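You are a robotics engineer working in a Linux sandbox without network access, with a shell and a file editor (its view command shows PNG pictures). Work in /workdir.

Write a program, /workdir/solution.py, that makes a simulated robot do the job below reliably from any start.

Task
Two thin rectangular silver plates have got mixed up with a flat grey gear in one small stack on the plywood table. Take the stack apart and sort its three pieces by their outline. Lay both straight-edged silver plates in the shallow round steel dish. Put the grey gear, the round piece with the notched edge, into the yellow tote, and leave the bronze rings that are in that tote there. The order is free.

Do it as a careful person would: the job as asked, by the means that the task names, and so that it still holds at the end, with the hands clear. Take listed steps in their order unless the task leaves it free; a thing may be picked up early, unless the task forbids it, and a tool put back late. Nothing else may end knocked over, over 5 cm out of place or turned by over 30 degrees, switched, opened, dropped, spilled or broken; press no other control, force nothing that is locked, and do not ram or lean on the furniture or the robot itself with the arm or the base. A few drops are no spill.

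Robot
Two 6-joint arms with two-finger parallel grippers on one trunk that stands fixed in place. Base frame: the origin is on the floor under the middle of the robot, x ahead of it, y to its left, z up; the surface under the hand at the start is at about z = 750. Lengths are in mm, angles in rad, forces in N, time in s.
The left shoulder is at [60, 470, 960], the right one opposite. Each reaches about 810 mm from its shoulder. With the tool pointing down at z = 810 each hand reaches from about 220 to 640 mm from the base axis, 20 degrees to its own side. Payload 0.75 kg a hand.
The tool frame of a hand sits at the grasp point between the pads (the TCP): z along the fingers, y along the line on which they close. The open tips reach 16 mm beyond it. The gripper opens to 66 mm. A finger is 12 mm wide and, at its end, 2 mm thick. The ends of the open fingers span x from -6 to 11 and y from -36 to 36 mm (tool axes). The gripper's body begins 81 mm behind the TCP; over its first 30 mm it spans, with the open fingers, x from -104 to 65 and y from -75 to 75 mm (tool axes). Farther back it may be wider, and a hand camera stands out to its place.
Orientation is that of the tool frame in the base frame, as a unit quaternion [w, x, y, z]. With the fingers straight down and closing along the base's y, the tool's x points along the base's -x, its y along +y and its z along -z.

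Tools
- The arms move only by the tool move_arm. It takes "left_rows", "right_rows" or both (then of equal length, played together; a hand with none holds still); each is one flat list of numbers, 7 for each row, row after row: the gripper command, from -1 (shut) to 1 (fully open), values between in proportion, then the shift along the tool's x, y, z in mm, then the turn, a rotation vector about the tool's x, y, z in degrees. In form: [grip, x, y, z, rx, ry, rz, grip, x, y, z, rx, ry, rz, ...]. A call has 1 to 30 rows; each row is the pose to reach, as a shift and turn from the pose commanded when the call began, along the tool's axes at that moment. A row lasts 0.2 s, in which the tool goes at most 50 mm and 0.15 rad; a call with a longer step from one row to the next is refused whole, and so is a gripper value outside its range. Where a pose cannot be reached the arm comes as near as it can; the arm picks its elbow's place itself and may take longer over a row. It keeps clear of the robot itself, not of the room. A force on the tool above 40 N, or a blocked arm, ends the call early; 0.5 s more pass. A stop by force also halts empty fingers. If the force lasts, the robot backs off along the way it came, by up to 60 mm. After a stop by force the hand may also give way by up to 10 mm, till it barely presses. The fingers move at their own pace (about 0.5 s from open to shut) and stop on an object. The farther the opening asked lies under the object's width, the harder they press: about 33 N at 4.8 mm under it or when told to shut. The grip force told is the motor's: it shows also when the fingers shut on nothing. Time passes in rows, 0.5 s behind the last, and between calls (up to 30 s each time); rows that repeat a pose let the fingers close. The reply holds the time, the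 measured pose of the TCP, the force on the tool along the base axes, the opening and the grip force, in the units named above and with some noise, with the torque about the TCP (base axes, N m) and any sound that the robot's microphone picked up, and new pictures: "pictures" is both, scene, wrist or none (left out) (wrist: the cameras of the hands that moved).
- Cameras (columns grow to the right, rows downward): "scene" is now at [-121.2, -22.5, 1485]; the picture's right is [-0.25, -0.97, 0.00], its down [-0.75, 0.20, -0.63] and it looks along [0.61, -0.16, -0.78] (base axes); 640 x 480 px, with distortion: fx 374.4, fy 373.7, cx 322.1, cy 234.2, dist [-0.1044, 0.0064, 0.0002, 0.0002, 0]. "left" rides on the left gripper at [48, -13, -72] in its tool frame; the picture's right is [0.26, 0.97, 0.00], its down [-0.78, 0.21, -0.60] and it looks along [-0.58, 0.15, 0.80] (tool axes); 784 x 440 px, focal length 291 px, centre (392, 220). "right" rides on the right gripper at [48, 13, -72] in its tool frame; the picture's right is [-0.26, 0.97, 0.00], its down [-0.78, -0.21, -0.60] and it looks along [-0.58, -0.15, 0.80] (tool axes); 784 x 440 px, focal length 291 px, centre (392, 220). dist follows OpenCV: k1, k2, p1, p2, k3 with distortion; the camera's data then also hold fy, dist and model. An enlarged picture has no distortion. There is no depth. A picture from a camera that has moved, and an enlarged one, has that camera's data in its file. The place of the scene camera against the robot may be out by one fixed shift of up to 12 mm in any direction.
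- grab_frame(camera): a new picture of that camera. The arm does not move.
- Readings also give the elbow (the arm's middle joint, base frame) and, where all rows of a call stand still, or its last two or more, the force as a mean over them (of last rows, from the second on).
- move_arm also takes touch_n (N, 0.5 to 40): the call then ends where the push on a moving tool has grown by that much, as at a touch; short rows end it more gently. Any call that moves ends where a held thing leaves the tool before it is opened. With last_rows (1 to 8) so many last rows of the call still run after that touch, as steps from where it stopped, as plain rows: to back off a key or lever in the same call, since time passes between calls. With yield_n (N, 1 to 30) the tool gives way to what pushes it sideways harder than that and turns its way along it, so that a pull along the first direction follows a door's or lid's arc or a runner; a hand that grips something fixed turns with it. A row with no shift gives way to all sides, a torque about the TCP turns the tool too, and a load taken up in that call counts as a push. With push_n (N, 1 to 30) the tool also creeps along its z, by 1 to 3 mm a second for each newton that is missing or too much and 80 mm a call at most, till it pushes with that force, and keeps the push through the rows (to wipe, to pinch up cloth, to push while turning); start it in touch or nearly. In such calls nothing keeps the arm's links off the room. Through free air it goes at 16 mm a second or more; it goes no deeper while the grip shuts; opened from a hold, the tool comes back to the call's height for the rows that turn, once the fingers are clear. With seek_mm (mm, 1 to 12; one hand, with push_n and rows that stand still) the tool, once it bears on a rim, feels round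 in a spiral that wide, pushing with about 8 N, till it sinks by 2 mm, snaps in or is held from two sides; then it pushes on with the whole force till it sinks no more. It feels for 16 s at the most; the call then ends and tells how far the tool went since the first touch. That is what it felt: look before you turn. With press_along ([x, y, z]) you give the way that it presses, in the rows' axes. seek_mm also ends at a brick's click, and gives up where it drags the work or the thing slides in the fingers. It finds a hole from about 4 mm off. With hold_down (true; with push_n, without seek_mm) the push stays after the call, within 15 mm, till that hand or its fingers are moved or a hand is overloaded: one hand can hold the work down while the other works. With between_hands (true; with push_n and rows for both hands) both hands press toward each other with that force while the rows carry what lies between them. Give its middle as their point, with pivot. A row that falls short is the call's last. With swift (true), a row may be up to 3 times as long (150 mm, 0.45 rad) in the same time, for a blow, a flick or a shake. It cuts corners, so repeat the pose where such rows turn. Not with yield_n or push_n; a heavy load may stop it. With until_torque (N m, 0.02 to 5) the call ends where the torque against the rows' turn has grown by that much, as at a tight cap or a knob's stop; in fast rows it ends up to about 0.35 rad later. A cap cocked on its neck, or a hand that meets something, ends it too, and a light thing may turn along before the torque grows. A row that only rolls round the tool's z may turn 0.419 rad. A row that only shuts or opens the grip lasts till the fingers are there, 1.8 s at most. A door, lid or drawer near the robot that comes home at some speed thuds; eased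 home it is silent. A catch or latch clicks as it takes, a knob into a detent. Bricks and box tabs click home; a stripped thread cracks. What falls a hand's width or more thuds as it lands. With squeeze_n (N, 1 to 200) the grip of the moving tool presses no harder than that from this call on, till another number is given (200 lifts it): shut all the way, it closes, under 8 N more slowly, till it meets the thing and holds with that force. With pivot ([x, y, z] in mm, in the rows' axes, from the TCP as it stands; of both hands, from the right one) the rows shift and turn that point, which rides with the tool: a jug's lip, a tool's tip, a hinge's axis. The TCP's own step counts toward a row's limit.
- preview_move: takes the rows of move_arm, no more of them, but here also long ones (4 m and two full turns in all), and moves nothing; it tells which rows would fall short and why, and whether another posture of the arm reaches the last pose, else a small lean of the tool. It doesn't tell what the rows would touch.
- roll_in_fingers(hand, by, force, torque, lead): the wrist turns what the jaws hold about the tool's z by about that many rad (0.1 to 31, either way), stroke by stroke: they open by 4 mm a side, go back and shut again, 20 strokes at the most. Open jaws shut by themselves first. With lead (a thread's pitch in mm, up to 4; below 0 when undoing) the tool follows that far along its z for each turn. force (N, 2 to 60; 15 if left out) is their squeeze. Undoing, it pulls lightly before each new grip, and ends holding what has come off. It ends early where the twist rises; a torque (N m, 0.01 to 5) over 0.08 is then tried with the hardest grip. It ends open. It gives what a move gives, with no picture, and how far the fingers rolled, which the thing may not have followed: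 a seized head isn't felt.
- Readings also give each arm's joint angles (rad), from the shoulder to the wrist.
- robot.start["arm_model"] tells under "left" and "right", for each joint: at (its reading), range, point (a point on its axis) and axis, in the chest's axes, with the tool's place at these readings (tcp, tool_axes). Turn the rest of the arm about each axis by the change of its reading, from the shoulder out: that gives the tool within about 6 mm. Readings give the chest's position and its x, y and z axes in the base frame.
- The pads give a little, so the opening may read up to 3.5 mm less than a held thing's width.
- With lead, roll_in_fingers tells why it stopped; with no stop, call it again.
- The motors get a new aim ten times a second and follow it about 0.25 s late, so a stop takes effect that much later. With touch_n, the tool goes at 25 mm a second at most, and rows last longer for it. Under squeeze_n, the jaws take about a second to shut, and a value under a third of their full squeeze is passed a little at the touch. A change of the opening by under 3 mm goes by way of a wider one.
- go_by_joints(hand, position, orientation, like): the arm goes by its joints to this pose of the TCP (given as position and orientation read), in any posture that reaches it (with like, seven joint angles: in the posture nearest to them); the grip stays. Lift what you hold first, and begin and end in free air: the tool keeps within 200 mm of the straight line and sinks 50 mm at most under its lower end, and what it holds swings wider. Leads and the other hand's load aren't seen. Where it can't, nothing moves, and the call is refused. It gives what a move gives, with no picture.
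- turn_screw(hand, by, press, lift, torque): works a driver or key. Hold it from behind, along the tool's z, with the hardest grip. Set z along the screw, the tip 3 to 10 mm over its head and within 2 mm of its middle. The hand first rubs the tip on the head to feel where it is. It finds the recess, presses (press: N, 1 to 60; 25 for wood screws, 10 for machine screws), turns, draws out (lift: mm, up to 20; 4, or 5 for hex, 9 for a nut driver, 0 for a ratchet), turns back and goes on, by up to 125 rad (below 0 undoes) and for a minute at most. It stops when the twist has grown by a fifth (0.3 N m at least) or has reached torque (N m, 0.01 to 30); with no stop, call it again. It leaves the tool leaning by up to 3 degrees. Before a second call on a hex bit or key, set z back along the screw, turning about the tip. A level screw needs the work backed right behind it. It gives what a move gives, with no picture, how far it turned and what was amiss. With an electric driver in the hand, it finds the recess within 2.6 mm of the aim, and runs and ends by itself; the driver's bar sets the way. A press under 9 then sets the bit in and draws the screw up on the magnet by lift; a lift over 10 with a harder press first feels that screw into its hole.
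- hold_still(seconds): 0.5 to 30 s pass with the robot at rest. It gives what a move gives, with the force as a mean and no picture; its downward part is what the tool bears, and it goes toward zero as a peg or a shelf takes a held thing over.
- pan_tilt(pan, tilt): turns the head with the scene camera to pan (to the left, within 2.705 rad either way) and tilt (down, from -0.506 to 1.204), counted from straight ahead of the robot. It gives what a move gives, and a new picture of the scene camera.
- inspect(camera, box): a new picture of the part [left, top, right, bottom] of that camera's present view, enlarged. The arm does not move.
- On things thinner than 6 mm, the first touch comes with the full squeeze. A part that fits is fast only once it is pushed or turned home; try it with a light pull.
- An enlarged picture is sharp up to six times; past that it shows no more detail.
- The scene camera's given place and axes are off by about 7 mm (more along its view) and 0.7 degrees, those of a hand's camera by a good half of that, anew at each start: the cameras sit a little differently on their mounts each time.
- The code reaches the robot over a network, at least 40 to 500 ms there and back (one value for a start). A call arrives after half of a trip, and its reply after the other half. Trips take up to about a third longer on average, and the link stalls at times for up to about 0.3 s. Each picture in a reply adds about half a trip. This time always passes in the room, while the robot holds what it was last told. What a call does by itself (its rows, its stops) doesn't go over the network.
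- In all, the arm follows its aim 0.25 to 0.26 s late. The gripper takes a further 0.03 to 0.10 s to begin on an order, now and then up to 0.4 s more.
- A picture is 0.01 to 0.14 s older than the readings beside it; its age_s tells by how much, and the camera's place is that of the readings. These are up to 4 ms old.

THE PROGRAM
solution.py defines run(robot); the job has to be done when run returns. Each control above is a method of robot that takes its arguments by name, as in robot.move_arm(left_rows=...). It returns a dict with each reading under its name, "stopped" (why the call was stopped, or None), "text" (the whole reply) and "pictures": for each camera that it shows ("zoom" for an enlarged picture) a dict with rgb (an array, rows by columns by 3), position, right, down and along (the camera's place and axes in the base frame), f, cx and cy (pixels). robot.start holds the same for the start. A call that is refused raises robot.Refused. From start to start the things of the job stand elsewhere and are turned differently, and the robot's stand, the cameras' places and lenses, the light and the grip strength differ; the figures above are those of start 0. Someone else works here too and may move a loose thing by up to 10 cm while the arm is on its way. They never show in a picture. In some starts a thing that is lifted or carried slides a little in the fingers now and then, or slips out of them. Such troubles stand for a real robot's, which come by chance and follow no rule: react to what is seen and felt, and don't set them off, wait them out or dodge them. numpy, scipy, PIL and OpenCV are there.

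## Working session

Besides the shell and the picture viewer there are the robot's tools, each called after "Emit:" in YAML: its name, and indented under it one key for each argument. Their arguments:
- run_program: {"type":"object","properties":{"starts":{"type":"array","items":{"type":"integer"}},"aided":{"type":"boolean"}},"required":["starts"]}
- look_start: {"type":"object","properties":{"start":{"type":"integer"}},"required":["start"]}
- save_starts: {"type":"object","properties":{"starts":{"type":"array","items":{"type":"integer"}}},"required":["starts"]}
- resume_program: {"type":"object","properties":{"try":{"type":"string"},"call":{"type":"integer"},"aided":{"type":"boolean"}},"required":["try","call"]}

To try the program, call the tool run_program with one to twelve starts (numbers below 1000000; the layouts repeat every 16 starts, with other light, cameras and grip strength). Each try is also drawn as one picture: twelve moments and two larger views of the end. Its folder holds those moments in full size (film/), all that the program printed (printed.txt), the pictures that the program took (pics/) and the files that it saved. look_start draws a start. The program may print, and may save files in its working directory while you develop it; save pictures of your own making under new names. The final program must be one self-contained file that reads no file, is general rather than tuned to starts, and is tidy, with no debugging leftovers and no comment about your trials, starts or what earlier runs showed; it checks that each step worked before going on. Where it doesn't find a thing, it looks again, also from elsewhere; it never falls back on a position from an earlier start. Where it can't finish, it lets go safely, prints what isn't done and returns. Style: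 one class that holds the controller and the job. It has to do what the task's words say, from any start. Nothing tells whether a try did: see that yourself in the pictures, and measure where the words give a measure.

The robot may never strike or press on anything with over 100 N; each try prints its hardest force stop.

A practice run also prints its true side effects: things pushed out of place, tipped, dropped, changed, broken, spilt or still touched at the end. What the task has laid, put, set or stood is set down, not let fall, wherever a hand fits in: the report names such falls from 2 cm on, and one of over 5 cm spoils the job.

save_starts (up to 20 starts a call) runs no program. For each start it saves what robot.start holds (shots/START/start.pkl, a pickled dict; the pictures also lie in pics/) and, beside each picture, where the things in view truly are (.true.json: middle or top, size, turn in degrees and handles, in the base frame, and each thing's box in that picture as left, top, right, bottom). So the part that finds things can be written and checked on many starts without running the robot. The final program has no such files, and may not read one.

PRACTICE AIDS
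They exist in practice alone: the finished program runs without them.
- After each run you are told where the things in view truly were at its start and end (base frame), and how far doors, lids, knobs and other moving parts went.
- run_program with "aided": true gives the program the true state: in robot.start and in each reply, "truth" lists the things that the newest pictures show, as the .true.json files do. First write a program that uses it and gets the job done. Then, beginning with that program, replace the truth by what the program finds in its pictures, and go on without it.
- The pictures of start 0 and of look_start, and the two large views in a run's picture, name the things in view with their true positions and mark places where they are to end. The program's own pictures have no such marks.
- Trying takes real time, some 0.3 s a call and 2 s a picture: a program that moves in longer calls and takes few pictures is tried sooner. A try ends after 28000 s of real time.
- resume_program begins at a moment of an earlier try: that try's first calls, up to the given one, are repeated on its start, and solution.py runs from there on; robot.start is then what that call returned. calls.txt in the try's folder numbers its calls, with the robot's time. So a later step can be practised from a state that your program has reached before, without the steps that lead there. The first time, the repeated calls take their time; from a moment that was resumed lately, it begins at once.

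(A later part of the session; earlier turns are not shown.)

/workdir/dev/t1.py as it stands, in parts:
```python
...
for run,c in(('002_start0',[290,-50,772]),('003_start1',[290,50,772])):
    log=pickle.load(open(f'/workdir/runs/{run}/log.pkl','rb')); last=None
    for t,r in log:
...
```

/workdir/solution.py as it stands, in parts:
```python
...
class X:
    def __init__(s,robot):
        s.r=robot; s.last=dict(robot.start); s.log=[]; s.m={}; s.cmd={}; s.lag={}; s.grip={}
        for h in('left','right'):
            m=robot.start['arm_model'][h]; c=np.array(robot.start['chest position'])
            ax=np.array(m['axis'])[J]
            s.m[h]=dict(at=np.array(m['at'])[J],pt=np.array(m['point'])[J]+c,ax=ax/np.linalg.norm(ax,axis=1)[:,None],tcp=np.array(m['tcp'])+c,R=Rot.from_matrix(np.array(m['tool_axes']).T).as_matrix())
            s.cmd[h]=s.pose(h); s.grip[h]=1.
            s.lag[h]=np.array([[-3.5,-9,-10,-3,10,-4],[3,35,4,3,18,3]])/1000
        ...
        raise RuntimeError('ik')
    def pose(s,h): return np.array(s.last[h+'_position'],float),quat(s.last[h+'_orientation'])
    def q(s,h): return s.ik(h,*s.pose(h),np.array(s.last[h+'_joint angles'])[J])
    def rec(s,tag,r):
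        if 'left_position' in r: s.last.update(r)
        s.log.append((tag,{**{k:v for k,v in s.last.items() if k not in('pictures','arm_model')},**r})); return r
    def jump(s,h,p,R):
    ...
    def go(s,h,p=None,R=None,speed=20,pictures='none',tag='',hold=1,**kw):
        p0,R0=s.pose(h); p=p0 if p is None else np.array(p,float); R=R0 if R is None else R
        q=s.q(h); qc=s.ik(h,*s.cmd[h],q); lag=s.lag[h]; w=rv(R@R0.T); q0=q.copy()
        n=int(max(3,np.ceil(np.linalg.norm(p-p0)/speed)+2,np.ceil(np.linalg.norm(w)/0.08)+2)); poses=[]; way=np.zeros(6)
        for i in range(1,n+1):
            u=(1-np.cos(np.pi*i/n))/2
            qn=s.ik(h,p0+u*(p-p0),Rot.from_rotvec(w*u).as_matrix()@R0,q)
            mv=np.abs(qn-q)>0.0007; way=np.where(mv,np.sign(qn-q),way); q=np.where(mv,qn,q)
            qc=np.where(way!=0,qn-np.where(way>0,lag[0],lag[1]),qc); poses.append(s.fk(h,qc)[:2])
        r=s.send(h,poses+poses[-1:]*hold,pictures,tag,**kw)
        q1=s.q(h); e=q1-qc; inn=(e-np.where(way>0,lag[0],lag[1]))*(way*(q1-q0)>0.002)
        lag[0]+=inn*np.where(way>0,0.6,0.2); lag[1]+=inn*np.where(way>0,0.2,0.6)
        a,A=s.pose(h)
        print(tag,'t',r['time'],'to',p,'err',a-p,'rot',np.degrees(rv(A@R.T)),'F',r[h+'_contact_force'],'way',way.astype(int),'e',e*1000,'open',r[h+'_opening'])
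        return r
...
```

View /workdir/m0.png

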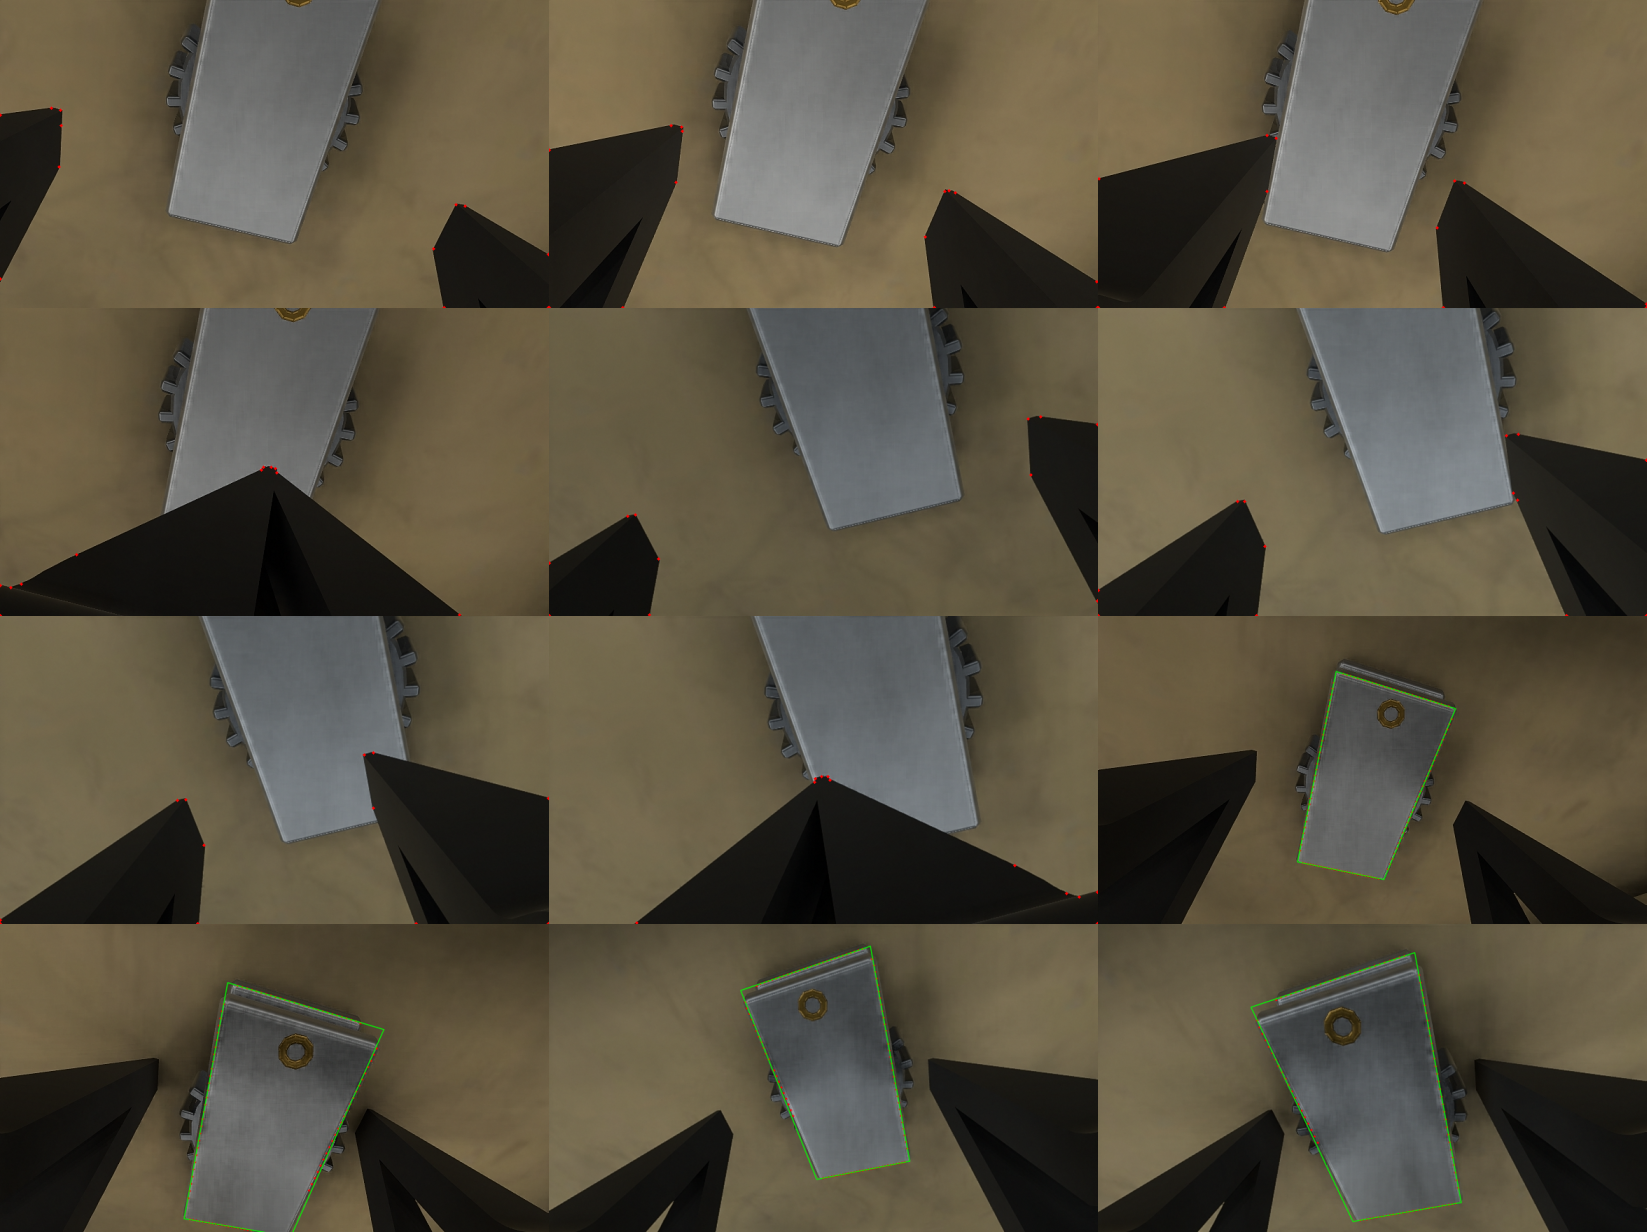

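```bash
cd /workdir; cat > dev/core.py <<'EOF'
import itertools

import cv2
import numpy as np
from scipy import ndimage as ndi
from scipy.optimize import least_squares
from scipy.spatial.transform import Rotation

HANDS = ("left", "right")
JOINTS = [0, 1, 3, 4, 5, 6]
UP = np.array([0.0, 0.0, 1.0])
DOWN = np.diag([-1.0, 1.0, -1.0])
TIP = np.array([1.35, 0.0, 16.0])
OPEN = 66.0
TABLE = 750.0
CORNERS = np.array([[1, 1, 0], [-1, 1, 0], [-1, -1, 0], [1, -1, 0]]) / 2
PLATE_FACE = np.array([69.4, 35.4, 0.0])


def turn(vector):
    return cv2.Rodrigues(np.asarray(vector, float))[0]


def turn_of(matrix):
    return Rotation.from_matrix(matrix).as_rotvec()


def spin(angle):
    return turn([0.0, 0.0, angle])


def unit(v):
    return v / np.linalg.norm(v, axis=-1, keepdims=True)


def project(view, points):
    c = (np.asarray(points, float) - view["eye"]) @ view["axes"].T
    return c[..., :2] / np.maximum(c[..., 2:], 1e-3) * view["f"] + view["centre"]


def on_plane(view, pixels, z):
    uv = (np.asarray(pixels, float) - view["centre"]) / view["f"]
    rays = np.concatenate([uv, np.ones_like(uv[..., :1])], -1) @ view["axes"]
    return view["eye"] + rays * (z - view["eye"][2]) / rays[..., 2:]


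def sample(image, pixels):
    return ndi.map_coordinates(image, [pixels[..., 1], pixels[..., 0]], order=1, cval=np.nan)


def off_line(a, b, points):
    d = unit(b - a)
    return (points - a) @ [d[1], -d[0]]


def falling_edges(image, a, b, outward, reach, keep):
    """Straight edges near the line a-b at which the image falls: (strength, points), best first."""
    t = np.linspace(0.06, 0.94, 30)
    along = unit(b - a)
    normal = np.array([along[1], -along[0]])
    normal *= np.sign(normal @ outward)
    s = np.arange(-reach - 3, reach + 3.1, 0.5)
    grid = (a + t[:, None] * (b - a))[:, None] + s[:, None] * normal
    profile = np.mean([sample(image, grid + w * along) for w in (-1, 0, 1)], 0)
    fall = np.zeros_like(profile)
    fall[:, 2:-2] = np.nan_to_num(profile[:, :-4] - profile[:, 4:])
    slopes = np.arange(-1, 1.001, 1 / np.ceil(min(reach, 0.12 * np.linalg.norm(b - a))))
    shear = np.rint(2 * min(reach, 0.12 * np.linalg.norm(b - a)) * slopes[:, None] * (t - 0.5)).astype(int)
    index = np.clip(np.arange(len(s)) + shear[:, :, None], 0, len(s) - 1)
    rows = np.arange(len(t))
    score = (np.sign(fall) * np.sqrt(np.abs(fall)))[rows[:, None], index].mean(1)
    best = score.max(0)
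    peaks = np.flatnonzero((best == ndi.maximum_filter1d(best, 9)) & (best > max(0.35 * best.max(), 1e-3)))
    edges = []
    for peak in peaks[np.argsort(-best[peaks])][:keep]:
        window = np.clip(index[score[:, peak].argmax(), :, peak, None] + np.arange(-3, 4), 1, len(s) - 2)
        at = window[rows, fall[rows[:, None], window].argmax(1)]
        y0, y1, y2 = (fall[rows, at + k] for k in (-1, 0, 1))
        good = (y0 > 0) & (y2 > 0) & (y1 >= y0) & (y1 >= y2) & (y1 > 0.3 * np.percentile(y1, 80))
        if good.sum() >= 5:
            fine = 0.25 * (y0 - y2) / np.minimum(y0 - 2 * y1 + y2, -1e-9)
            edges.append((best[peak], (grid[rows, at] + fine[:, None] * normal)[good]))
    return edges


def finger_edges(opening):
    """The outline of both fingertips as the hand camera sees it: (from, to, a point inside)."""
    edges = []
    for side in (-1, 1):
        y = side * opening / 2
        near, far = np.array([6.2, y, 16]), np.array([-3.5, y, 16])
        outer = near + [0, side * 1.6, 0]
        inside = np.array([3.0, y, 8])
        edges += [(outer, outer + [1.8, side * 2.9, -8], inside), (near, far, inside), (far, far + [-1.5, 0, -8], inside)]
    return edges


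def add_colours(view, wood=None):
    """Adds maps that do not depend on the colour cast: they compare each pixel with the plywood."""
    rgb = cv2.GaussianBlur(view["rgb"].astype(np.float32), (0, 0), 0.8)
    warm = (rgb[..., 0] + rgb[..., 1]) / 2
    ratio = (rgb[..., 2] + 1) / (warm + 1)
    woody = (ratio > 0.45) & (ratio < 0.84) & (warm > 45) & (rgb[..., 0] > 0.92 * rgb[..., 1])
    if woody.mean() > 0.1 or wood is None:
        wood = float(np.median(ratio[woody])) if woody.any() else 0.63
    level = np.median(warm[woody]) if woody.mean() > 0.02 else max(np.percentile(warm, 70), 45)
    view.update(wood=wood, blue=ratio / wood, light=warm / level, grey=(rgb[..., 2] - wood * warm) / level)
    dark = ndi.binary_opening((view["light"] < 0.33) & (view["blue"] > 0.75), iterations=4)
    view["hidden"] = ndi.binary_dilation(dark, iterations=4)
    return view


def fit_mount(view, opening):
    """How far the hand camera (view, in the tool frame) sits off its given place; None if unclear."""
    image = -np.log(cv2.GaussianBlur(view["rgb"].max(2).astype(np.float32), (0, 0), 0.8) + 10)
    edges = finger_edges(opening)
    t = np.linspace(0.1, 0.9, 6)[:, None]
    points = np.concatenate([a + t * (b - a) for a, b, _ in edges])
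    normals = []
    for a, b, inside in edges:
        a, b, inside = project(view, [a, b, inside])
        d = unit(b - a)
        normals.append(np.array([d[1], -d[0]]) * -np.sign(off_line(a, b, inside)))
    step = np.repeat(normals, len(t), 0) * view["f"] / 130
    shifts = np.array(list(itertools.product(np.arange(-11, 11.1, 0.8), repeat=3)))
    pixels = project(view, points - shifts[:, None])
    soft = cv2.GaussianBlur(image, (0, 0), view["f"] / 290)
    contrast = np.nan_to_num(sample(soft, pixels - step) - sample(soft, pixels + step))
    shift = shifts[np.minimum(contrast, 0.8).mean(1).argmax()]
    for reach in (view["f"] / 90, 3):
        found = [falling_edges(-np.exp(-image), *project(view, [a - shift, b - shift]), n, reach, 1)
                 for (a, b, _), n in zip(edges, normals)]
        if not all(found):
            return None

        def misfit(x):
            return np.concatenate([off_line(*project(view, [a - x, b - x]), f[0][1])
                                   for (a, b, _), f in zip(edges, found)])

        fit = least_squares(misfit, shift, loss="soft_l1", f_scale=0.5)
        shift = fit.x
    return shift, np.median(np.abs(fit.fun))


def plate_corners(x):
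    """Corners of a plate's upper face; x is its middle, its yaw, and its tilt about x and y."""
    return x[:3] + (CORNERS * PLATE_FACE) @ (turn([x[4], x[5], 0]) @ spin(x[3])).T


def fit_plate(view, middle, yaw, reach=7.0, lean=0.08):
    """The pose of a plate's upper face from its four edges, and the misfit in mm; None if unclear."""
    image = np.where(view["hidden"], np.nan, view["grey"])
    x = np.r_[middle, yaw, 0.0, 0.0]
    scale = view["f"] / ((x[:3] - view["eye"]) @ view["axes"][2])
    steps = np.diag([0.1, 0.1, 0.1, 1e-3, 1e-3, 1e-3])

    def misfit(x, edges):
        c = project(view, plate_corners(x))
        return np.concatenate([off_line(c[i], c[(i + 1) % 4], e) / scale for i, e in enumerate(edges)]
                              + [x[4:] * 0.05 / lean])

    def ends(points):
        mid = points.mean(0)
        d = np.linalg.svd(points - mid)[2][0]
        return mid + np.outer([-1, 1], d) * np.std((points - mid) @ d)

    for pixels, keep in ((reach * scale, 3), (max(0.7 * scale, 2), 1)):
        c = project(view, plate_corners(x))
        found = [falling_edges(image, c[i], c[(i + 1) % 4], c[i] + c[(i + 1) % 4] - 2 * c.mean(0), pixels, keep)
                 for i in range(4)]
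        if not all(found):
            return None
        choices = []
        for edges in itertools.product(*[[(s / f[0][0], p, ends(p)) for s, p in f] for f in found]):
            y, short = x.copy(), [e[2] for e in edges]
            for _ in range(3):
                r = misfit(y, short)
                jacobian = np.array([misfit(y + d, short) - r for d in steps]).T
                y -= np.linalg.lstsq(jacobian, r, rcond=None)[0] @ steps
            cost = np.linalg.norm(misfit(y, short)) - 0.25 * sum(e[0] for e in edges)
            choices.append((cost, y, [e[1] for e in edges]))
        _, x, edges = min(choices, key=lambda choice: choice[0])
        fit = least_squares(misfit, x, args=(edges,), loss="soft_l1", f_scale=0.1, x_scale=np.diag(steps))
        x = fit.x
    return x, float(np.mean(np.abs(fit.fun[:-2]))), sum(len(e) for e in edges)


class Interrupted(Exception):
    """A move ended before its goal."""


class Arm:
    def __init__(self, robot):
        self.robot = robot
        self.state = dict(robot.start)
        self.model, self.command, self.grip, self.lag, self.droop, self.camera = {}, {}, {}, {}, {}, {}
        self.wood = {}
        chest = np.array(self.state["chest position"])
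        for hand in HANDS:
            m = self.state["arm_model"][hand]
            self.model[hand] = dict(
                at=np.array(m["at"])[JOINTS], range=np.array(m["range"])[JOINTS],
                point=np.array(m["point"])[JOINTS] + chest, axis=unit(np.array(m["axis"])[JOINTS]),
                tcp=np.array(m["tcp"]) + chest, tool=turn(turn_of(np.array(m["tool_axes"]).T)))
            self.command[hand] = position, axes = self.read_pose(hand)
            self.grip[hand] = 1.0
            self.lag[hand] = np.array([[-3.5, 4, 0, -4, -8, -4], [2.5, 45, 22, 4, 8, 4]]) / 1000
            self.droop[hand] = np.eye(3)
            picture = self.state["pictures"][hand]
            self.camera[hand] = dict(eye=(picture["position"] - position) @ axes, shift=np.zeros(3),
                                     axes=np.array([picture[k] for k in ("right", "down", "along")]) @ axes)

    # ---- kinematics

    def read_pose(self, hand):
        w, x, y, z = self.state[hand + "_orientation"]
        return np.array(self.state[hand + "_position"], float), Rotation.from_quat([x, y, z, w]).as_matrix()

    def forward(self, hand, q):
        m = self.model[hand]
        rotation, shift, axes, points = np.eye(3), np.zeros(3), [], []
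        for axis, point, angle in zip(m["axis"], m["point"], q - m["at"]):
            axes.append(rotation @ axis)
            points.append(rotation @ point + shift)
            joint = turn(axis * angle)
            rotation, shift = rotation @ joint, shift + rotation @ (point - joint @ point)
        tcp = rotation @ m["tcp"] + shift
        return tcp, rotation @ m["tool"], np.hstack([np.cross(axes, tcp - np.array(points)), axes]).T

    def inverse(self, hand, position, axes, q):
        q = np.array(q, float)
        for _ in range(40):
            p, a, jacobian = self.forward(hand, q)
            error = np.r_[position - p, turn_of(axes @ a.T)]
            if np.abs(error * [1, 1, 1, 500, 500, 500]).max() < 0.03:
                return q
            step = np.linalg.lstsq(jacobian, error, rcond=None)[0]
            q += step / max(1, np.abs(step).max() / 0.3)
        return None

    def joints(self, hand):
        return self.inverse(hand, *self.read_pose(hand), np.array(self.state[hand + "_joint angles"])[JOINTS])

    def heading(self, hand, point):
        d = point - self.model[hand]["point"][1]
        return spin(np.arctan2(d[1], d[0]))

    def tilt(self, hand, point):
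        """The turn from the hand's read to its true orientation; it swings round with the arm."""
        heading = self.heading(hand, point)
        return heading @ self.droop[hand] @ heading.T

    def pose(self, hand):
        """The point between the fingertips, and the hand's true axes."""
        position, axes = self.read_pose(hand)
        tip = position + axes @ TIP
        return tip, self.tilt(hand, tip) @ axes

    def level(self, hand, up):
        """Corrects the hand's tilt, given where its camera sees the vertical."""
        tip, _ = self.pose(hand)
        heading = self.heading(hand, tip)
        self.droop[hand] = heading.T @ turn(np.cross(up, UP)) @ heading @ self.droop[hand]

    # ---- motion

    def note(self, reply):
        self.state.update(reply)
        return reply

    def send(self, hand, poses):
        steps, (p0, a0) = [], self.command[hand]
        for p, a in poses:
            w = turn_of(a0.T @ a)
            n = int(max(np.linalg.norm(p - p0) / 45, np.linalg.norm(w) / 0.14)) + 1
            steps += [(p0 + (p - p0) * i / n, a0 @ turn(w * i / n)) for i in range(1, n + 1)]
            p0, a0 = p, a
        for first in range(0, len(steps), 30):
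            p0, a0 = self.command[hand]
            rows = [float(v) for p, a in steps[first:first + 30]
                    for v in (self.grip[hand], *((p - p0) @ a0), *np.degrees(turn_of(a0.T @ a)))]
            reply = self.note(self.robot.move_arm(**{hand + "_rows": rows}, pictures="none"))
            if reply["stopped"]:
                self.command[hand] = self.read_pose(hand)
                raise Interrupted(reply["stopped"])
            self.command[hand] = steps[first:first + 30][-1]

    def move(self, hand, tip, axes=None, speed=25.0, learn=True):
        """Takes the fingertips along a straight line, leading each joint by its friction."""
        tip = np.array(tip, float)
        axes = self.tilt(hand, tip).T @ (self.pose(hand)[1] if axes is None else axes)
        p0, a0 = self.read_pose(hand)
        line, swing = tip - (p0 + a0 @ TIP), turn_of(axes @ a0.T)
        q0 = q = self.joints(hand)
        aim = self.inverse(hand, *self.command[hand], q)
        lag, way, poses = self.lag[hand], np.zeros(6), []
        n = int(max(np.linalg.norm(line) / speed, np.linalg.norm(swing) / 0.08)) + 3
        for u in (1 - np.cos(np.pi * np.arange(1, n + 1) / n)) / 2:
            a = turn(swing * u) @ a0
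            goal = self.inverse(hand, p0 + a0 @ TIP + u * line - a @ TIP, a, q)
            if goal is None:
                raise Interrupted("out of reach")
            moving = np.abs(goal - q) > 0.001
            way, q = np.where(moving, np.sign(goal - q), way), np.where(moving, goal, q)
            wanted = np.where(way == 0, aim, goal - np.where(way > 0, lag[0], lag[1]))
            jump = np.abs(wanted - aim - (goal - q0)).max() if not poses else 0
            poses += [self.forward(hand, aim + (wanted - aim) * k)[:2] for k in ((0.5, 0.8, 1) if jump > 0.012 else (1,))]
            aim = wanted
        self.send(hand, poses + poses[-1:])
        q = self.joints(hand)
        if learn:
            news = np.clip(q - aim - np.where(way > 0, lag[0], lag[1]), -0.006, 0.006) * (way * (q - q0) > 0.003)
            lag += news * np.where(way > 0, [[0.6], [0.2]], [[0.2], [0.6]])
        return self.pose(hand)[0] - tip

    def jaws(self, hand, opening, rows=3):
        self.grip[hand] = float(np.clip(2 * opening / OPEN - 1, -1, 1))
        self.send(hand, [self.command[hand]] * rows)
        return self.state[hand + "_opening"]

    # ---- cameras

    def picture(self, camera, box=None):
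        if box is None:
            picture = self.robot.grab_frame(camera=camera)["pictures"][camera]
        else:
            picture = self.robot.inspect(camera=camera, box=[int(v) for v in box])["pictures"]["zoom"]
        view = dict(rgb=picture["rgb"], f=picture["f"], centre=np.array([picture["cx"], picture["cy"]]),
                    eye=np.array(picture["position"]), axes=np.array([picture[k] for k in ("right", "down", "along")]))
        if camera in HANDS:
            mount = self.camera[camera]
            axes = turn(turn_of(view["axes"].T @ mount["axes"]))
            tip = view["eye"] + axes @ (TIP - mount["eye"])
            axes = self.tilt(camera, tip) @ axes
            view.update(tip=tip, tool=axes, axes=mount["axes"] @ axes.T,
                        eye=tip + axes @ (mount["eye"] + mount["shift"] - TIP))
        self.wood[camera] = add_colours(view, self.wood.get(camera))["wood"]
        return view

    def close_up(self, hand, points):
        """A picture of the hand camera, enlarged to these points."""
        tip, axes = self.pose(hand)
        mount, first = self.camera[hand], self.robot.start["pictures"][hand]
        pixels = project(dict(eye=tip + axes @ (mount["eye"] + mount["shift"] - TIP), axes=mount["axes"] @ axes.T,
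                              f=first["f"], centre=[first["cx"], first["cy"]]), points)
        size = np.array(first["rgb"].shape[1::-1])
        low = np.clip(pixels.min(0), 0, size - 80)
        return self.picture(hand, [*low, *np.clip(pixels.max(0), low + 80, size)])

    def calibrate(self, hand):
        """Finds the hand camera's true place from where it sees the open fingertips."""
        mount = self.camera[hand]
        view = self.picture(hand, [225, 80, 560, 268])
        found = fit_mount({**view, "eye": mount["eye"], "axes": mount["axes"]}, self.state[hand + "_opening"])
        if found is not None:
            mount["shift"] = found[0]
        return found
EOF
cat > dev/rec.py <<'EOF'


class Recorder:
    def __init__(s, robot):
        s.robot = robot; s.start = robot.start; s.Refused = robot.Refused; s.log = []
    def __getattr__(s, name):
        def call(**kw):
            r = getattr(s.robot, name)(**kw); s.log.append((name, kw, r)); return r
        return call
    def save(s, extra=None):
        import pickle
        pickle.dump((s.start, s.log, extra), open('log.pkl', 'wb'))
EOF
cat dev/core.py dev/rec.py > solution.py; cat >> solution.py <<'EOF'
def run(robot):
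    np.set_printoptions(precision=1,suppress=True,linewidth=200)
    robot=Recorder(robot); x=Arm(robot); views=[]
    T=robot.start['truth']; T=T['things'] if isinstance(T,dict) else T
    def keep(tag,v): views.append((tag,{k:v[k] for k in('rgb','f','centre','eye','axes','tip','tool') if k in v},len(robot.log))); return v
    def go(h,p,R=None,**kw):
        e=x.move(h,p,R,**kw); print(' go',h,x.state['time'],np.array(p),'err',e,'F',x.state[h+'_contact_force'],x.state[h+'_opening']); return e
    def park(h): go(h,[250,420 if h=='left' else -420,1030],DOWN,speed=35)
    def survey(tag):
        keep(tag,x.picture('scene',[110,110,530,345])); t=robot.log[-1][2]['truth']; return t['things'] if isinstance(t,dict) else t
    def find(T,n): return sorted([t for t in T if t['name']==n],key=lambda t:t['centre'][0])
    def lean(h,p):
        d=np.array(p)-x.model[h]['point'][1]; d[2]=0; r=np.linalg.norm(d); a=np.arcsin(max(0,r-585)/216)
        return turn(np.cross(d/r,UP)*a)
    try:
        for h in HANDS: park(h)
        x.note(robot.pan_tilt(pan=0.0,tilt=0.9))
        for n,(kind,top) in enumerate((('plate',772),('gear',767),('plate',755))):
            T=survey('survey'); c=np.array(find(T,'spur gear' if n<2 else 'lot plate')[0]['centre']); c[2]=top
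            if n==2: c=np.array(min(find(T,'lot plate'),key=lambda t:np.linalg.norm(np.array(t['centre'])-c0))['centre']); c[2]=top
            c0=c.copy()
            v=views[-1][1]; p=robot.start['pictures']['scene']; u=(project(v,c)-v['centre'])/v['f']*p['f']+[p['cx'],p['cy']]
            keep('scene_piece',x.picture('scene',[u[0]-54,u[1]-40,u[0]+54,u[1]+40]))
            if n==1:
                u=(project(v,find(T,'odd parts tote')[0]['centre'])-v['centre'])/v['f']*p['f']+[p['cx'],p['cy']]
                keep('scene_tote',x.picture('scene',[u[0]-80,u[1]-60,u[0]+80,u[1]+60]))
            h='left' if kind=='plate' else 'right'; yaw=0.0
            if kind=='gear':
                d=c-x.model[h]['point'][1]; R=lean(h,c)@spin(np.arctan2(d[1],d[0]))@DOWN
            else: R=DOWN
            go(h,c+[0,0,110],R,speed=35); go(h,c+[0,0,70],R)
            if n<2: print('mount',x.calibrate(h))
            for k,above in enumerate((35,12,None)):
                v=keep(kind+str(k),x.close_up(h,c+CORNERS*(100 if k else 120)))
                f=fit_plate(v,c-[0,0,12*(kind=='gear')],yaw,reach=12 if k==0 else 4); print('fit',f and (f[0][:3],np.degrees(f[0][3:]),round(f[1],3),f[2]))
                y=f[0]; up=turn([y[4],y[5],0])@UP; x.level(h,up); c=v['tip']+turn(np.cross(up,UP))@(y[:3]-v['tip'])+[0,0,0.3+12*(kind=='gear')]; yaw=y[3]
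                if kind=='plate': R=spin(yaw)@DOWN
                print('  c',c,'droop',np.degrees(turn_of(x.droop[h])))
                if k==1: x.jaws(h,43 if kind=='plate' else 62)
                if above: go(h,c+[0,0,above],R,speed=8)
            go(h,c-[0,0,6.5 if kind=='plate' else 8],R,speed=5,learn=False)
            keep('down',x.picture(h))
            print('shut',x.jaws(h,0,5),x.state[h+'_grasp_force'])
            go(h,c+[0,0,25],R,speed=6); keep('lifted',x.picture(h))
            go(h,[c[0],c[1],830],R,speed=10)
            T=survey('carry'); g=find(T,'steel parts dish' if kind=='plate' else 'odd parts tote')[0]; p=np.array(g['centre'])
            if kind=='plate':
                p=p+[0,21 if n==0 else -21,0]; R=lean(h,p)@DOWN
            else:
                A=spin(np.radians(g['yaw'])); p=min((p+A[:,1]*s*29 for s in(-1,1)),key=lambda p:np.linalg.norm(p-x.model[h]['point'][1]))
                d=p-x.model[h]['point'][1]; az=np.arctan2(d[1],d[0]); a=np.radians(g['yaw']); a+=np.round((az-a)/(np.pi/2))*np.pi/2; R=lean(h,p)@spin(a)@DOWN
            p[2]=830; go(h,p,R); keep('over_'+kind,x.picture(h)); survey('scene_over')
            p[2]=795; go(h,p,R,speed=8); keep('mid_'+kind,x.picture(h))
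            for z in(775,767,761,757,753,749,745):
                p[2]=z; e=go(h,p,R,speed=5,learn=False)
                if z==775: keep('low_'+kind,x.picture(h))
                if e[2]>3.5: break
            x.jaws(h,42 if kind=='plate' else 55); keep('released',x.picture(h))
            p[2]=850; go(h,p,R,speed=12); x.jaws(h,66); keep('after_'+kind,x.picture(h))
            park(h)
        survey('end'); keep('end2',x.picture('scene',[200,150,440,300]))
        go('left',[330,150,1100],turn([0,np.radians(-35),0])@DOWN); keep('hand',x.picture('scene',[120,20,420,245]))
    finally: robot.save(views)
EOF
```

```text
(no output)
```

Emit:
run_program:
  starts: [0]
  aided: true

```text
start 0: the program crashed; ended at 35 s after 22 calls; force stops 0; side effects: lot plate was dropped, not set down; lot plate was let fall 7 cm into its place; picture: runs/005_start0/film.png
truly, at the start (base frame, mm): lot plate middle [290.0, -50.0, 769.0], turned 0.0 degrees; steel parts dish middle [430.0, 30.0, 771.0], turned 0.0 degrees; spur gear middle [290.0, -50.0, 761.0], turned 0.0 degrees; odd parts tote middle [498.0, -182.0, 775.0], turned -147.0 degrees; lot plate middle [290.0, -50.0, 752.0], turned 0.0 degrees; bronze bush middle [468.0, -201.0, 760.0], turned -152.0 degrees; bronze bush middle [438.0, -156.0, 760.0], turned -160.0 degrees; bronze bush middle [503.0, -245.0, 760.0], turned -162.0 degrees; bronze bush middle [490.0, -117.0, 760.0], turned -127.0 degrees; bronze bush middle [527.0, -163.0, 760.0], turned -170.0 degrees; bronze bush middle [555.0, -213.0, 760.0], turned -123.0 degrees; coil bobbin middle [550.0, 180.0, 768.0], turned 0.0 degrees
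truly, at the end (base frame, mm): lot plate middle [282.0, -10.0, 752.0], turned -174.0 degrees; steel parts dish middle [430.0, 30.0, 771.0], turned 0.0 degrees; spur gear middle [290.0, -53.0, 761.0], turned 0.0 degrees; odd parts tote middle [498.0, -182.0, 775.0], turned -147.0 degrees; lot plate middle [290.0, -50.0, 752.0], turned 0.0 degrees; bronze bush middle [490.0, -117.0, 760.0], turned -127.0 degrees; bronze bush middle [438.0, -156.0, 760.0], turned -160.0 degrees; bronze bush middle [527.0, -163.0, 760.0], turned -170.0 degrees; bronze bush middle [468.0, -201.0, 760.0], turned -152.0 degrees; coil bobbin middle [550.0, 180.0, 768.0], turned 0.0 degrees; bronze bush middle [555.0, -213.0, 760.0], turned -123.0 degrees; bronze bush middle [503.0, -245.0, 760.0], turned -162.0 degrees
 go left 3.6 [ 250  420 1030] err [-2.3  2.4  7.8] F [11.0, -4.7, 3.9] 66.1
 go right 6.7 [ 250 -420 1030] err [-3.1 -2.7  9.5] F [9.5, 3.9, 4.7] 65.9
 go left 13.7 [290. -50. 882.] err [ 0.1 -3.2 12.6] F [-12.9, 30.3, -4.9] 66.1
 go left 15.5 [290. -50. 842.] err [ 1.5 -3.9  7.4] F [1.1, -3.5, 4.5] 66.1
mount (array([ 1. , -4.2, -3. ]), np.float64(0.3712122716938552))
fit (array([285.8, -51.2, 770.9]), array([-0.4, -3.2,  1.5]), 0.052, 120)
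  c [288.  -46.8 771.4] droop [2.7 2.3 0. ]
 go left 19.3 [288.  -46.8 806.4] err [ 0.3 -1.2  1.9] F [12.7, -27.7, -4.5] 66.1
fit (array([289.7, -48.3, 772.3]), array([0.2, 0.5, 0. ]), 0.046, 119)
  c [289.7 -48.6 772.6] droop [2.5 1.8 0. ]
 go left 23.4 [289.7 -48.6 784.6] err [ 1.1 -4.5  5.8] F [-10.8, 22.6, 3.5] 43.0
fit (array([289.8, -48.3, 773. ]), array([ 0.2, -0.1,  0.3]), 0.043, 118)
  c [289.9 -48.3 773.3] droop [2.9 1.8 0. ]
 go left 26.0 [289.9 -48.3 766.8] err [-0.2 -0.7  4. ] F [-4.6, 7.9, 7.4] 43.0
shut 34.9 33.5
 go left 30.7 [289.9 -48.3 798.3] err [2.3 1.2 1.8] F [-0.2, 0.1, -9.0] 34.9
 go left 33.1 [289.9 -48.3 830. ] err [-0.5 -0.8  0.5] F [2.1, -5.9, -8.4] 34.9
Traceback (most recent call last):
  File "solution.py", line 421, in run
    p[2]=830; go(h,p,R); keep('over_'+kind,x.picture(h)); survey('scene_over')
              ~~^^^^^^^
  File "solution.py", line 376, in go
    e=x.move(h,p,R,**kw); print(' go',h,x.state['time'],np.array(p),'err',e,'F',x.state[h+'_contact_force'],x.state[h+'_opening']); return e
  File "solution.py", line 309, in move
    self.send(hand, poses + poses[-1:])
    ~~~~~~~~~^^^^^^^^^^^^^^^^^^^^^^^^^^
  File "solution.py", line 285, in send
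    raise Interrupted(reply["stopped"])
<run_path>.Interrupted: stopped in row 8 (left hand): the held thing left the tool; the commanded pose is now the measured one
```

```bash
cd /workdir; cat > dev/views.py <<'EOF'
import sys,pickle,cv2,numpy as np
# views.py run cols scale [tags]
run,cols,sc=sys.argv[1],int(sys.argv[2]),float(sys.argv[3]); tags=sys.argv[4:]
st,log,views=pickle.load(open(f'/workdir/runs/{run}/log.pkl','rb')); ims=[]
for t,v,n in views:
    if tags and not any(t.startswith(x) for x in tags): continue
    i=cv2.resize(np.ascontiguousarray(v['rgb'][...,::-1]),None,fx=sc,fy=sc,interpolation=cv2.INTER_AREA); cv2.putText(i,f'{t} {n}',(4,14),0,0.5,(0,0,255),1); ims.append(i)
H=max(i.shape[0] for i in ims);W=max(i.shape[1] for i in ims)
M=np.zeros((H*((len(ims)+cols-1)//cols),W*cols,3),np.uint8)
for n,i in enumerate(ims): M[n//cols*H:n//cols*H+i.shape[0],n%cols*W:n%cols*W+i.shape[1]]=i
cv2.imwrite('/workdir/m0.png',M)
EOF
python3 dev/views.py 005_start0 3 0.7
```

```text
(no output)
```

View /workdir/m0.png

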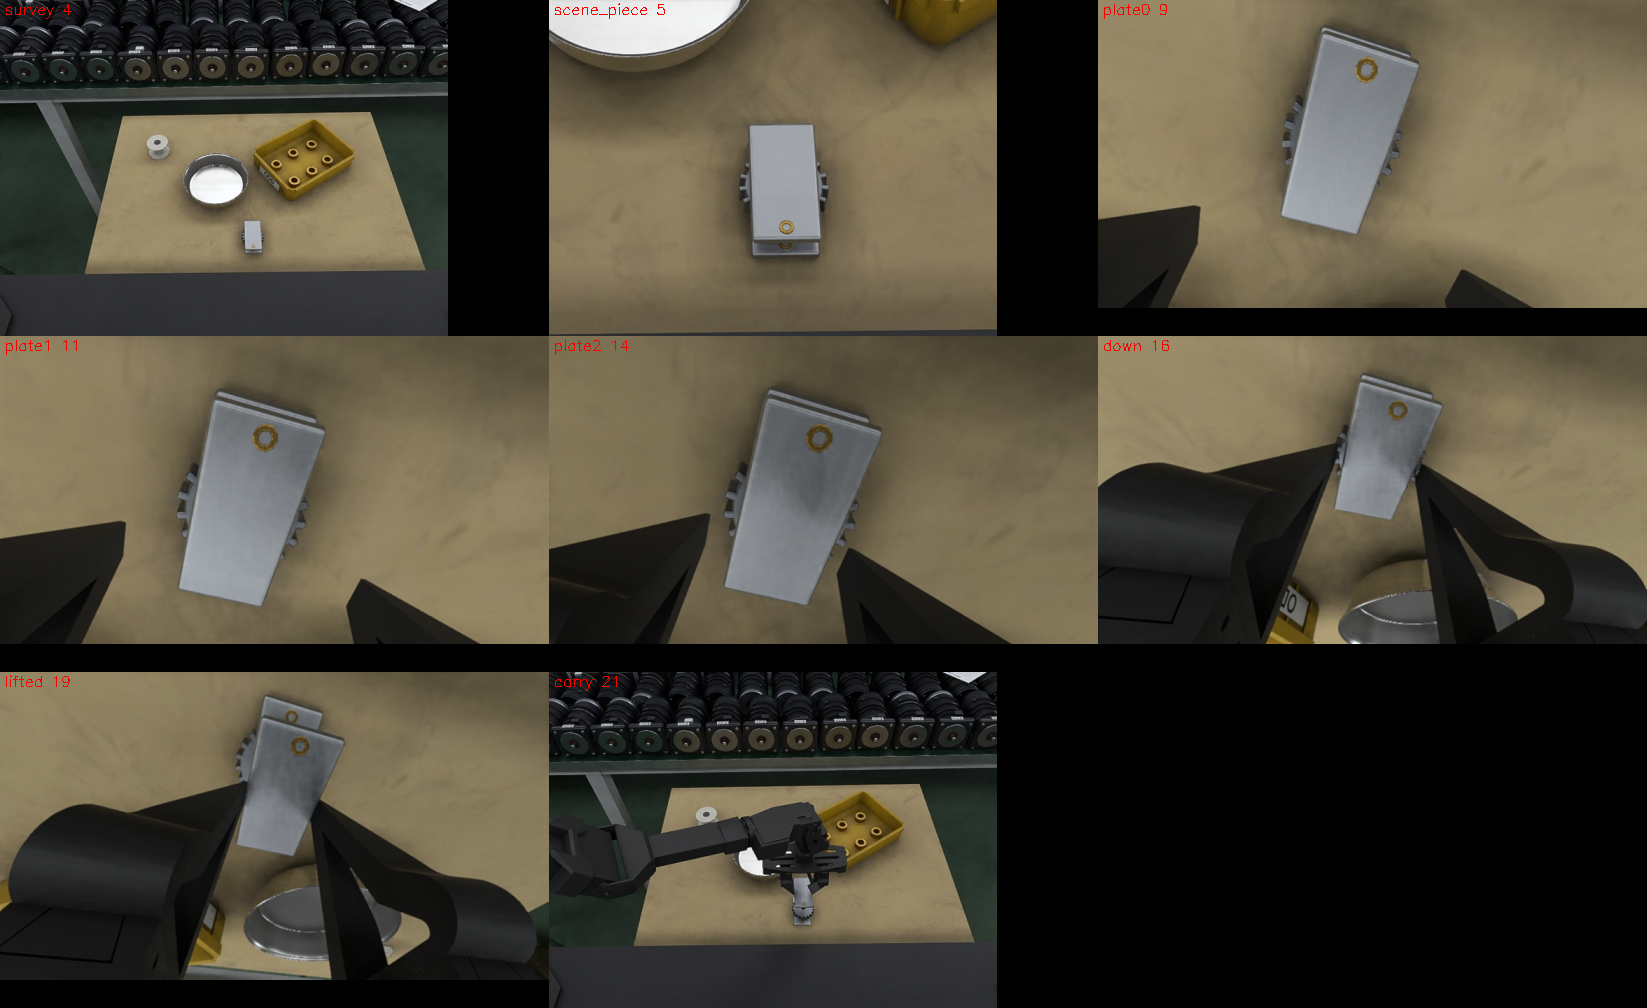

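View /workdir/runs/005_start0/film.png

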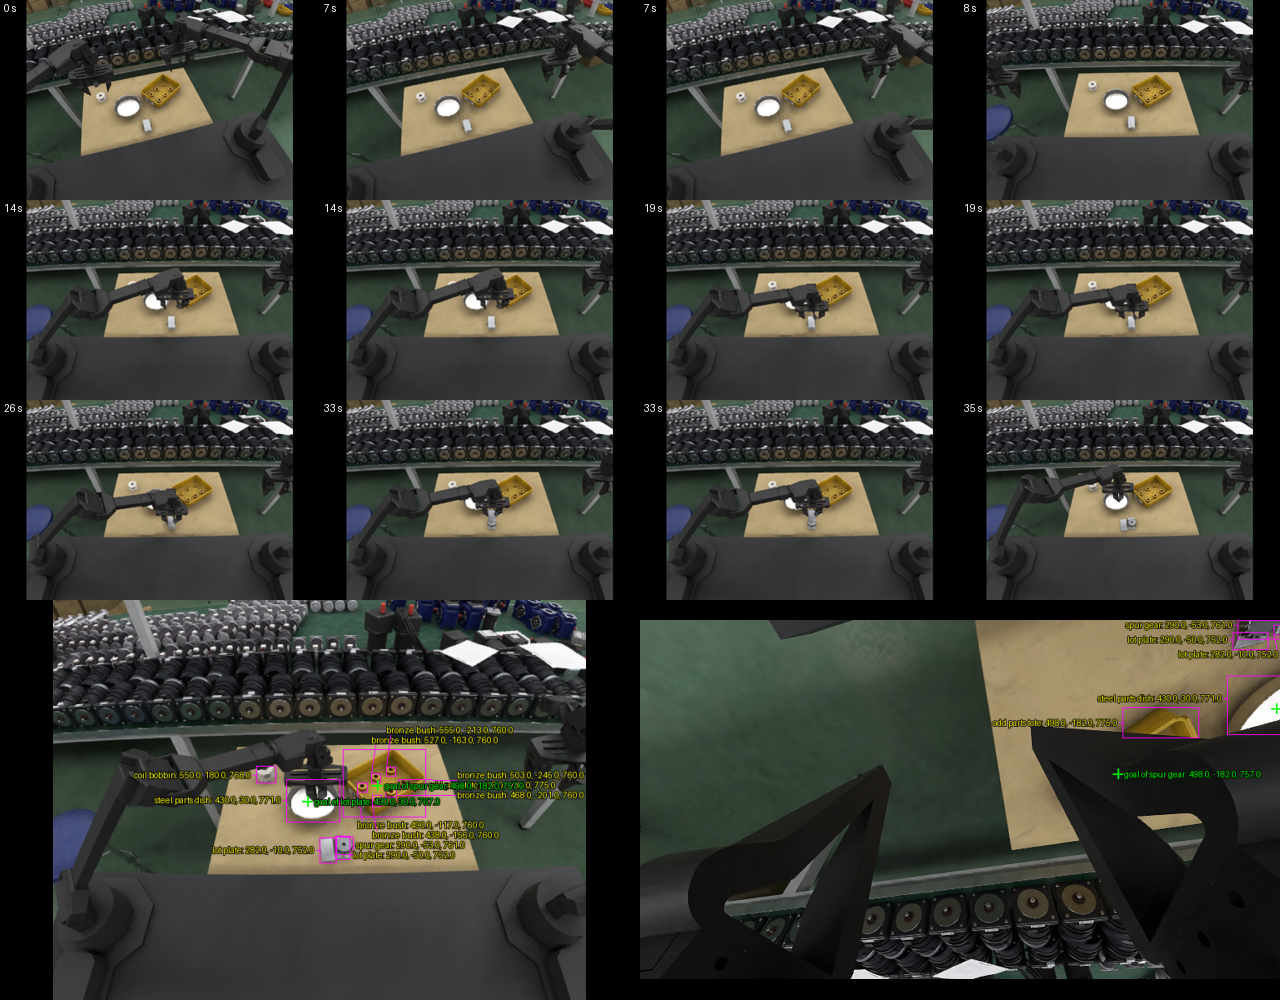

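```bash
cd /workdir; cat > dev/t3.py <<'EOF'
import sys,pickle; from core import *
np.set_printoptions(precision=2,suppress=True,linewidth=200)
st,log,views=pickle.load(open(f'/workdir/runs/{sys.argv[1]}/log.pkl','rb'))
for t,v,n in views:
    if t in('plate1','plate2','down','lifted'):
        add_colours(v); c=np.array([289.9,-48.3,773]) if t!='lifted' else v['tip']+[0,0,3]
        x,r,k=fit_plate(v,c,0,reach=4); print(t,x[:3],np.degrees(x[3:]),r,k,'plate in tool rel tip',(x[:3]-v['tip'])@v['tool'],'up in tool',np.degrees((turn([x[4],x[5],0])@UP)@v['tool'])[:2])
# joint lags
class R: start=st
a=Arm(R); 
for name,kw,r in log:
    if name!='move_arm': continue
    h='left' if 'left_rows' in kw else 'right'; q0=a.joints(h); rows=np.array(kw[h+'_rows']).reshape(-1,7); p,A=a.command[h]
    a.command[h]=(p+A@rows[-1,1:4],A@turn(np.radians(rows[-1,4:]))); a.note(r); q=a.joints(h)
    print(h,len(rows),a.read_pose(h)[0],'dq',((q-q0)*1000).round(),'e',((q-a.inverse(h,*a.command[h],q))*1000).round(),r[h+'_contact_force'])
print(log[-1][2]['text'][-400:])
EOF
cd dev; python3 t3.py 005_start0
```

```text
plate1 [289.67 -48.26 772.32] [0.2  0.54 0.04] 0.0463159899492859 119 plate in tool rel tip [-1.13  0.31 36.57] up in tool [-0.5  -0.61]
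plate2 [289.82 -48.32 773.  ] [ 0.22 -0.1   0.34] 0.042457492178468746 118 plate in tool rel tip [ 1.13  5.25 17.81] up in tool [-0.55 -0.85]
down [290.34 -48.94 773.55] [ 0.36 -0.22  0.25] 0.08233610562352602 120 plate in tool rel tip [-0.63  0.36 -2.29] up in tool [-0.4   0.05]
lifted [292.37 -47.24 802.94] [ 0.07  0.43 -0.14] 0.04250682938571813 99 plate in tool rel tip [-0.56  0.41 -2.15] up in tool [-0.1  -0.21]
left 15 [ 248.4  422.8 1053.8] dq [-682. -911.  944.   14.  -88. -682.] e [-23.   3.   1.  19. -10. -21.] [11.0, -4.7, 3.9]
right 12 [ 247.6 -422.9 1055.5] dq [-375. -730.  645.   -0.   35. -375.] e [-10.   3.  -4.   7.  -1. -10.] [9.5, 3.9, 4.7]
left 22 [291.3 -52.9 910.6] dq [  927.  1452. -1430.   -19.    -1.   929.] e [-1. -6. -2. -9.  6.  1.] [-12.9, 30.3, -4.9]
left 6 [292.7 -53.6 865.4] dq [  -2.   19.  114.    2. -137.   -4.] e [  1. -11.  -6.  -7.   1.   3.] [1.1, -3.5, 4.5]
left 11 [289.9 -47.1 824.2] dq [ -16.  -15.  170.   46. -176.  -39.] e [  3.  37.  -6. -12.   3.   6.] [12.7, -27.7, -4.5]
left 3 [289.7 -47.2 824.6] dq [-1. -1. -0.  5.  1. -3.] e [ 2. 36. -6. -7.  4.  3.] [7.4, -16.9, -4.5]
left 9 [292.5 -52.1 806.4] dq [ -1.  48. -30.   1. -20.   8.] e [ 3. -8.  4. -6.  4. -3.] [-10.8, 22.6, 3.5]
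left 8 [291.6 -48.2 786.7] dq [ -2.  24.  21.   3. -31.  -1.] e [  3. -13.  -8. -11.   9.   7.] [-4.6, 7.9, 7.4]
left 5 [292.  -48.1 786.7] dq [-2.  0. -0.  5.  0. -4.] e [  1. -13.  -8.  -6.   9.   3.] [-2.0, 1.5, 6.9]
left 10 [294.  -46.4 816. ] dq [ -1. -42. -21. -10.  67.   1.] e [-0. 36.  9. -4. -2. -5.] [-0.2, 0.1, -9.0]
left 7 [291.3 -48.3 846.4] dq [  3. -34. -39.   8.  72.  14.] e [-1. 40.  3. -7.  0.  5.] [2.1, -5.9, -8.4]
left 10 [381.4  15.3 845.7] dq [-196.  -51.  100.    0.  -51. -213.] e [112. -18.  31.   2. -15. 111.] [4.4, -6.3, 0.3]
0
right_joint angles: [0.241, -0.585, 0.0, 2.119, 0.003, 1.573, 0.239]
right_elbow: [-50.7, -499.2, 1246.0]
left joints allow a turn about the tool's z of: [3.84, -2.094]
chest position: [0.1, 0.1, 960.1]
chest axes: [[1.0, 0.0, 0.0], [0.0, 1.0, 0.0], [0.0, 0.0, 1.0]]
head pan, tilt: [0.0, 0.902]
stopped in row 8 (left hand): the held thing left the tool; the commanded pose is now the measured one
```

```bash
cd /workdir; python3 - <<'EOF'
s=open('dev/core.py').read()
s=s.replace('''    def jaws(self''','''    def park(self, hand):
        """Takes the hand out of the scene camera's view; this also tells the pose it is commanded to."""
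        position = self.model[hand]["point"][1] * [1, 0.9, 1] + [190, 0, 90]
        self.note(self.robot.go_by_joints(hand=hand, position=position.tolist(), orientation=[0.0, 0.0, 1.0, 0.0]))
        self.command[hand] = position, DOWN

    def feel_down(self, hand, lowest, step=2.5):
        """Lowers the fingertips in small steps till they bear on something or reach the lowest height."""
        z, stuck = self.pose(hand)[0][2], 0
        while z > lowest and stuck < 2:
            position, axes = self.command[hand]
            self.send(hand, [(position - UP * step * k, axes) for k in (0.5, 1)])
            before, z = z, self.pose(hand)[0][2]
            stuck = stuck + 1 if before - z < 0.3 * step else 0
            print('   feel',round(z,1),self.state[hand+'_contact_force'])
        return z

    def jaws(self''')
s=s.replace("-0.006, 0.006) * (way","-0.012, 0.012) * (way").replace("[[0.6], [0.2]], [[0.2], [0.6]]","[[0.7], [0.3]], [[0.3], [0.7]]")
s=s.replace('''        if learn:
''','''        print('      way',way.astype(int),'e',((q-aim)*1000).round())
        if learn:
''')
open('dev/core.py','w').write(s)
t=open('solution.py').read(); t=t[t.index('def run(robot):'):]
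t=t.replace("def park(h): go(h,[250,420 if h=='left' else -420,1030],DOWN,speed=35)","def park(h): go(h,x.pose(h)[0]*[1,1,0]+[0,0,max(900,x.pose(h)[0][2])]); x.park(h)")
t=t.replace("for h in HANDS: park(h)","for h in HANDS: x.park(h)")
t=t.replace("""go(h,c-[0,0,6.5 if kind=='plate' else 8],R,speed=5,learn=False)""","""go(h,c-[0,0,3 if kind=='plate' else 7],R,speed=5,learn=False); print('depth',c[2]-x.feel_down(h,c[2]-7.5))""")
t=t.replace("""            for z in(775,767,761,757,753,749,745):
                p[2]=z; e=go(h,p,R,speed=5,learn=False)
                if z==775: keep('low_'+kind,x.picture(h))
                if e[2]>3.5: break
""","""            p[2]=772; go(h,p,R,speed=6,learn=False); keep('low_'+kind,x.picture(h)); print('floor',x.feel_down(h,742,3)-(c[2]-top+750))
""")
t=t.replace("x.picture('scene',[110,110,530,345])","x.picture('scene',[130,130,510,345])")
open('dev/collect.py','w').write(t)
EOF
cat dev/core.py dev/rec.py dev/collect.py > solution.py
```

```text
(no output)
```

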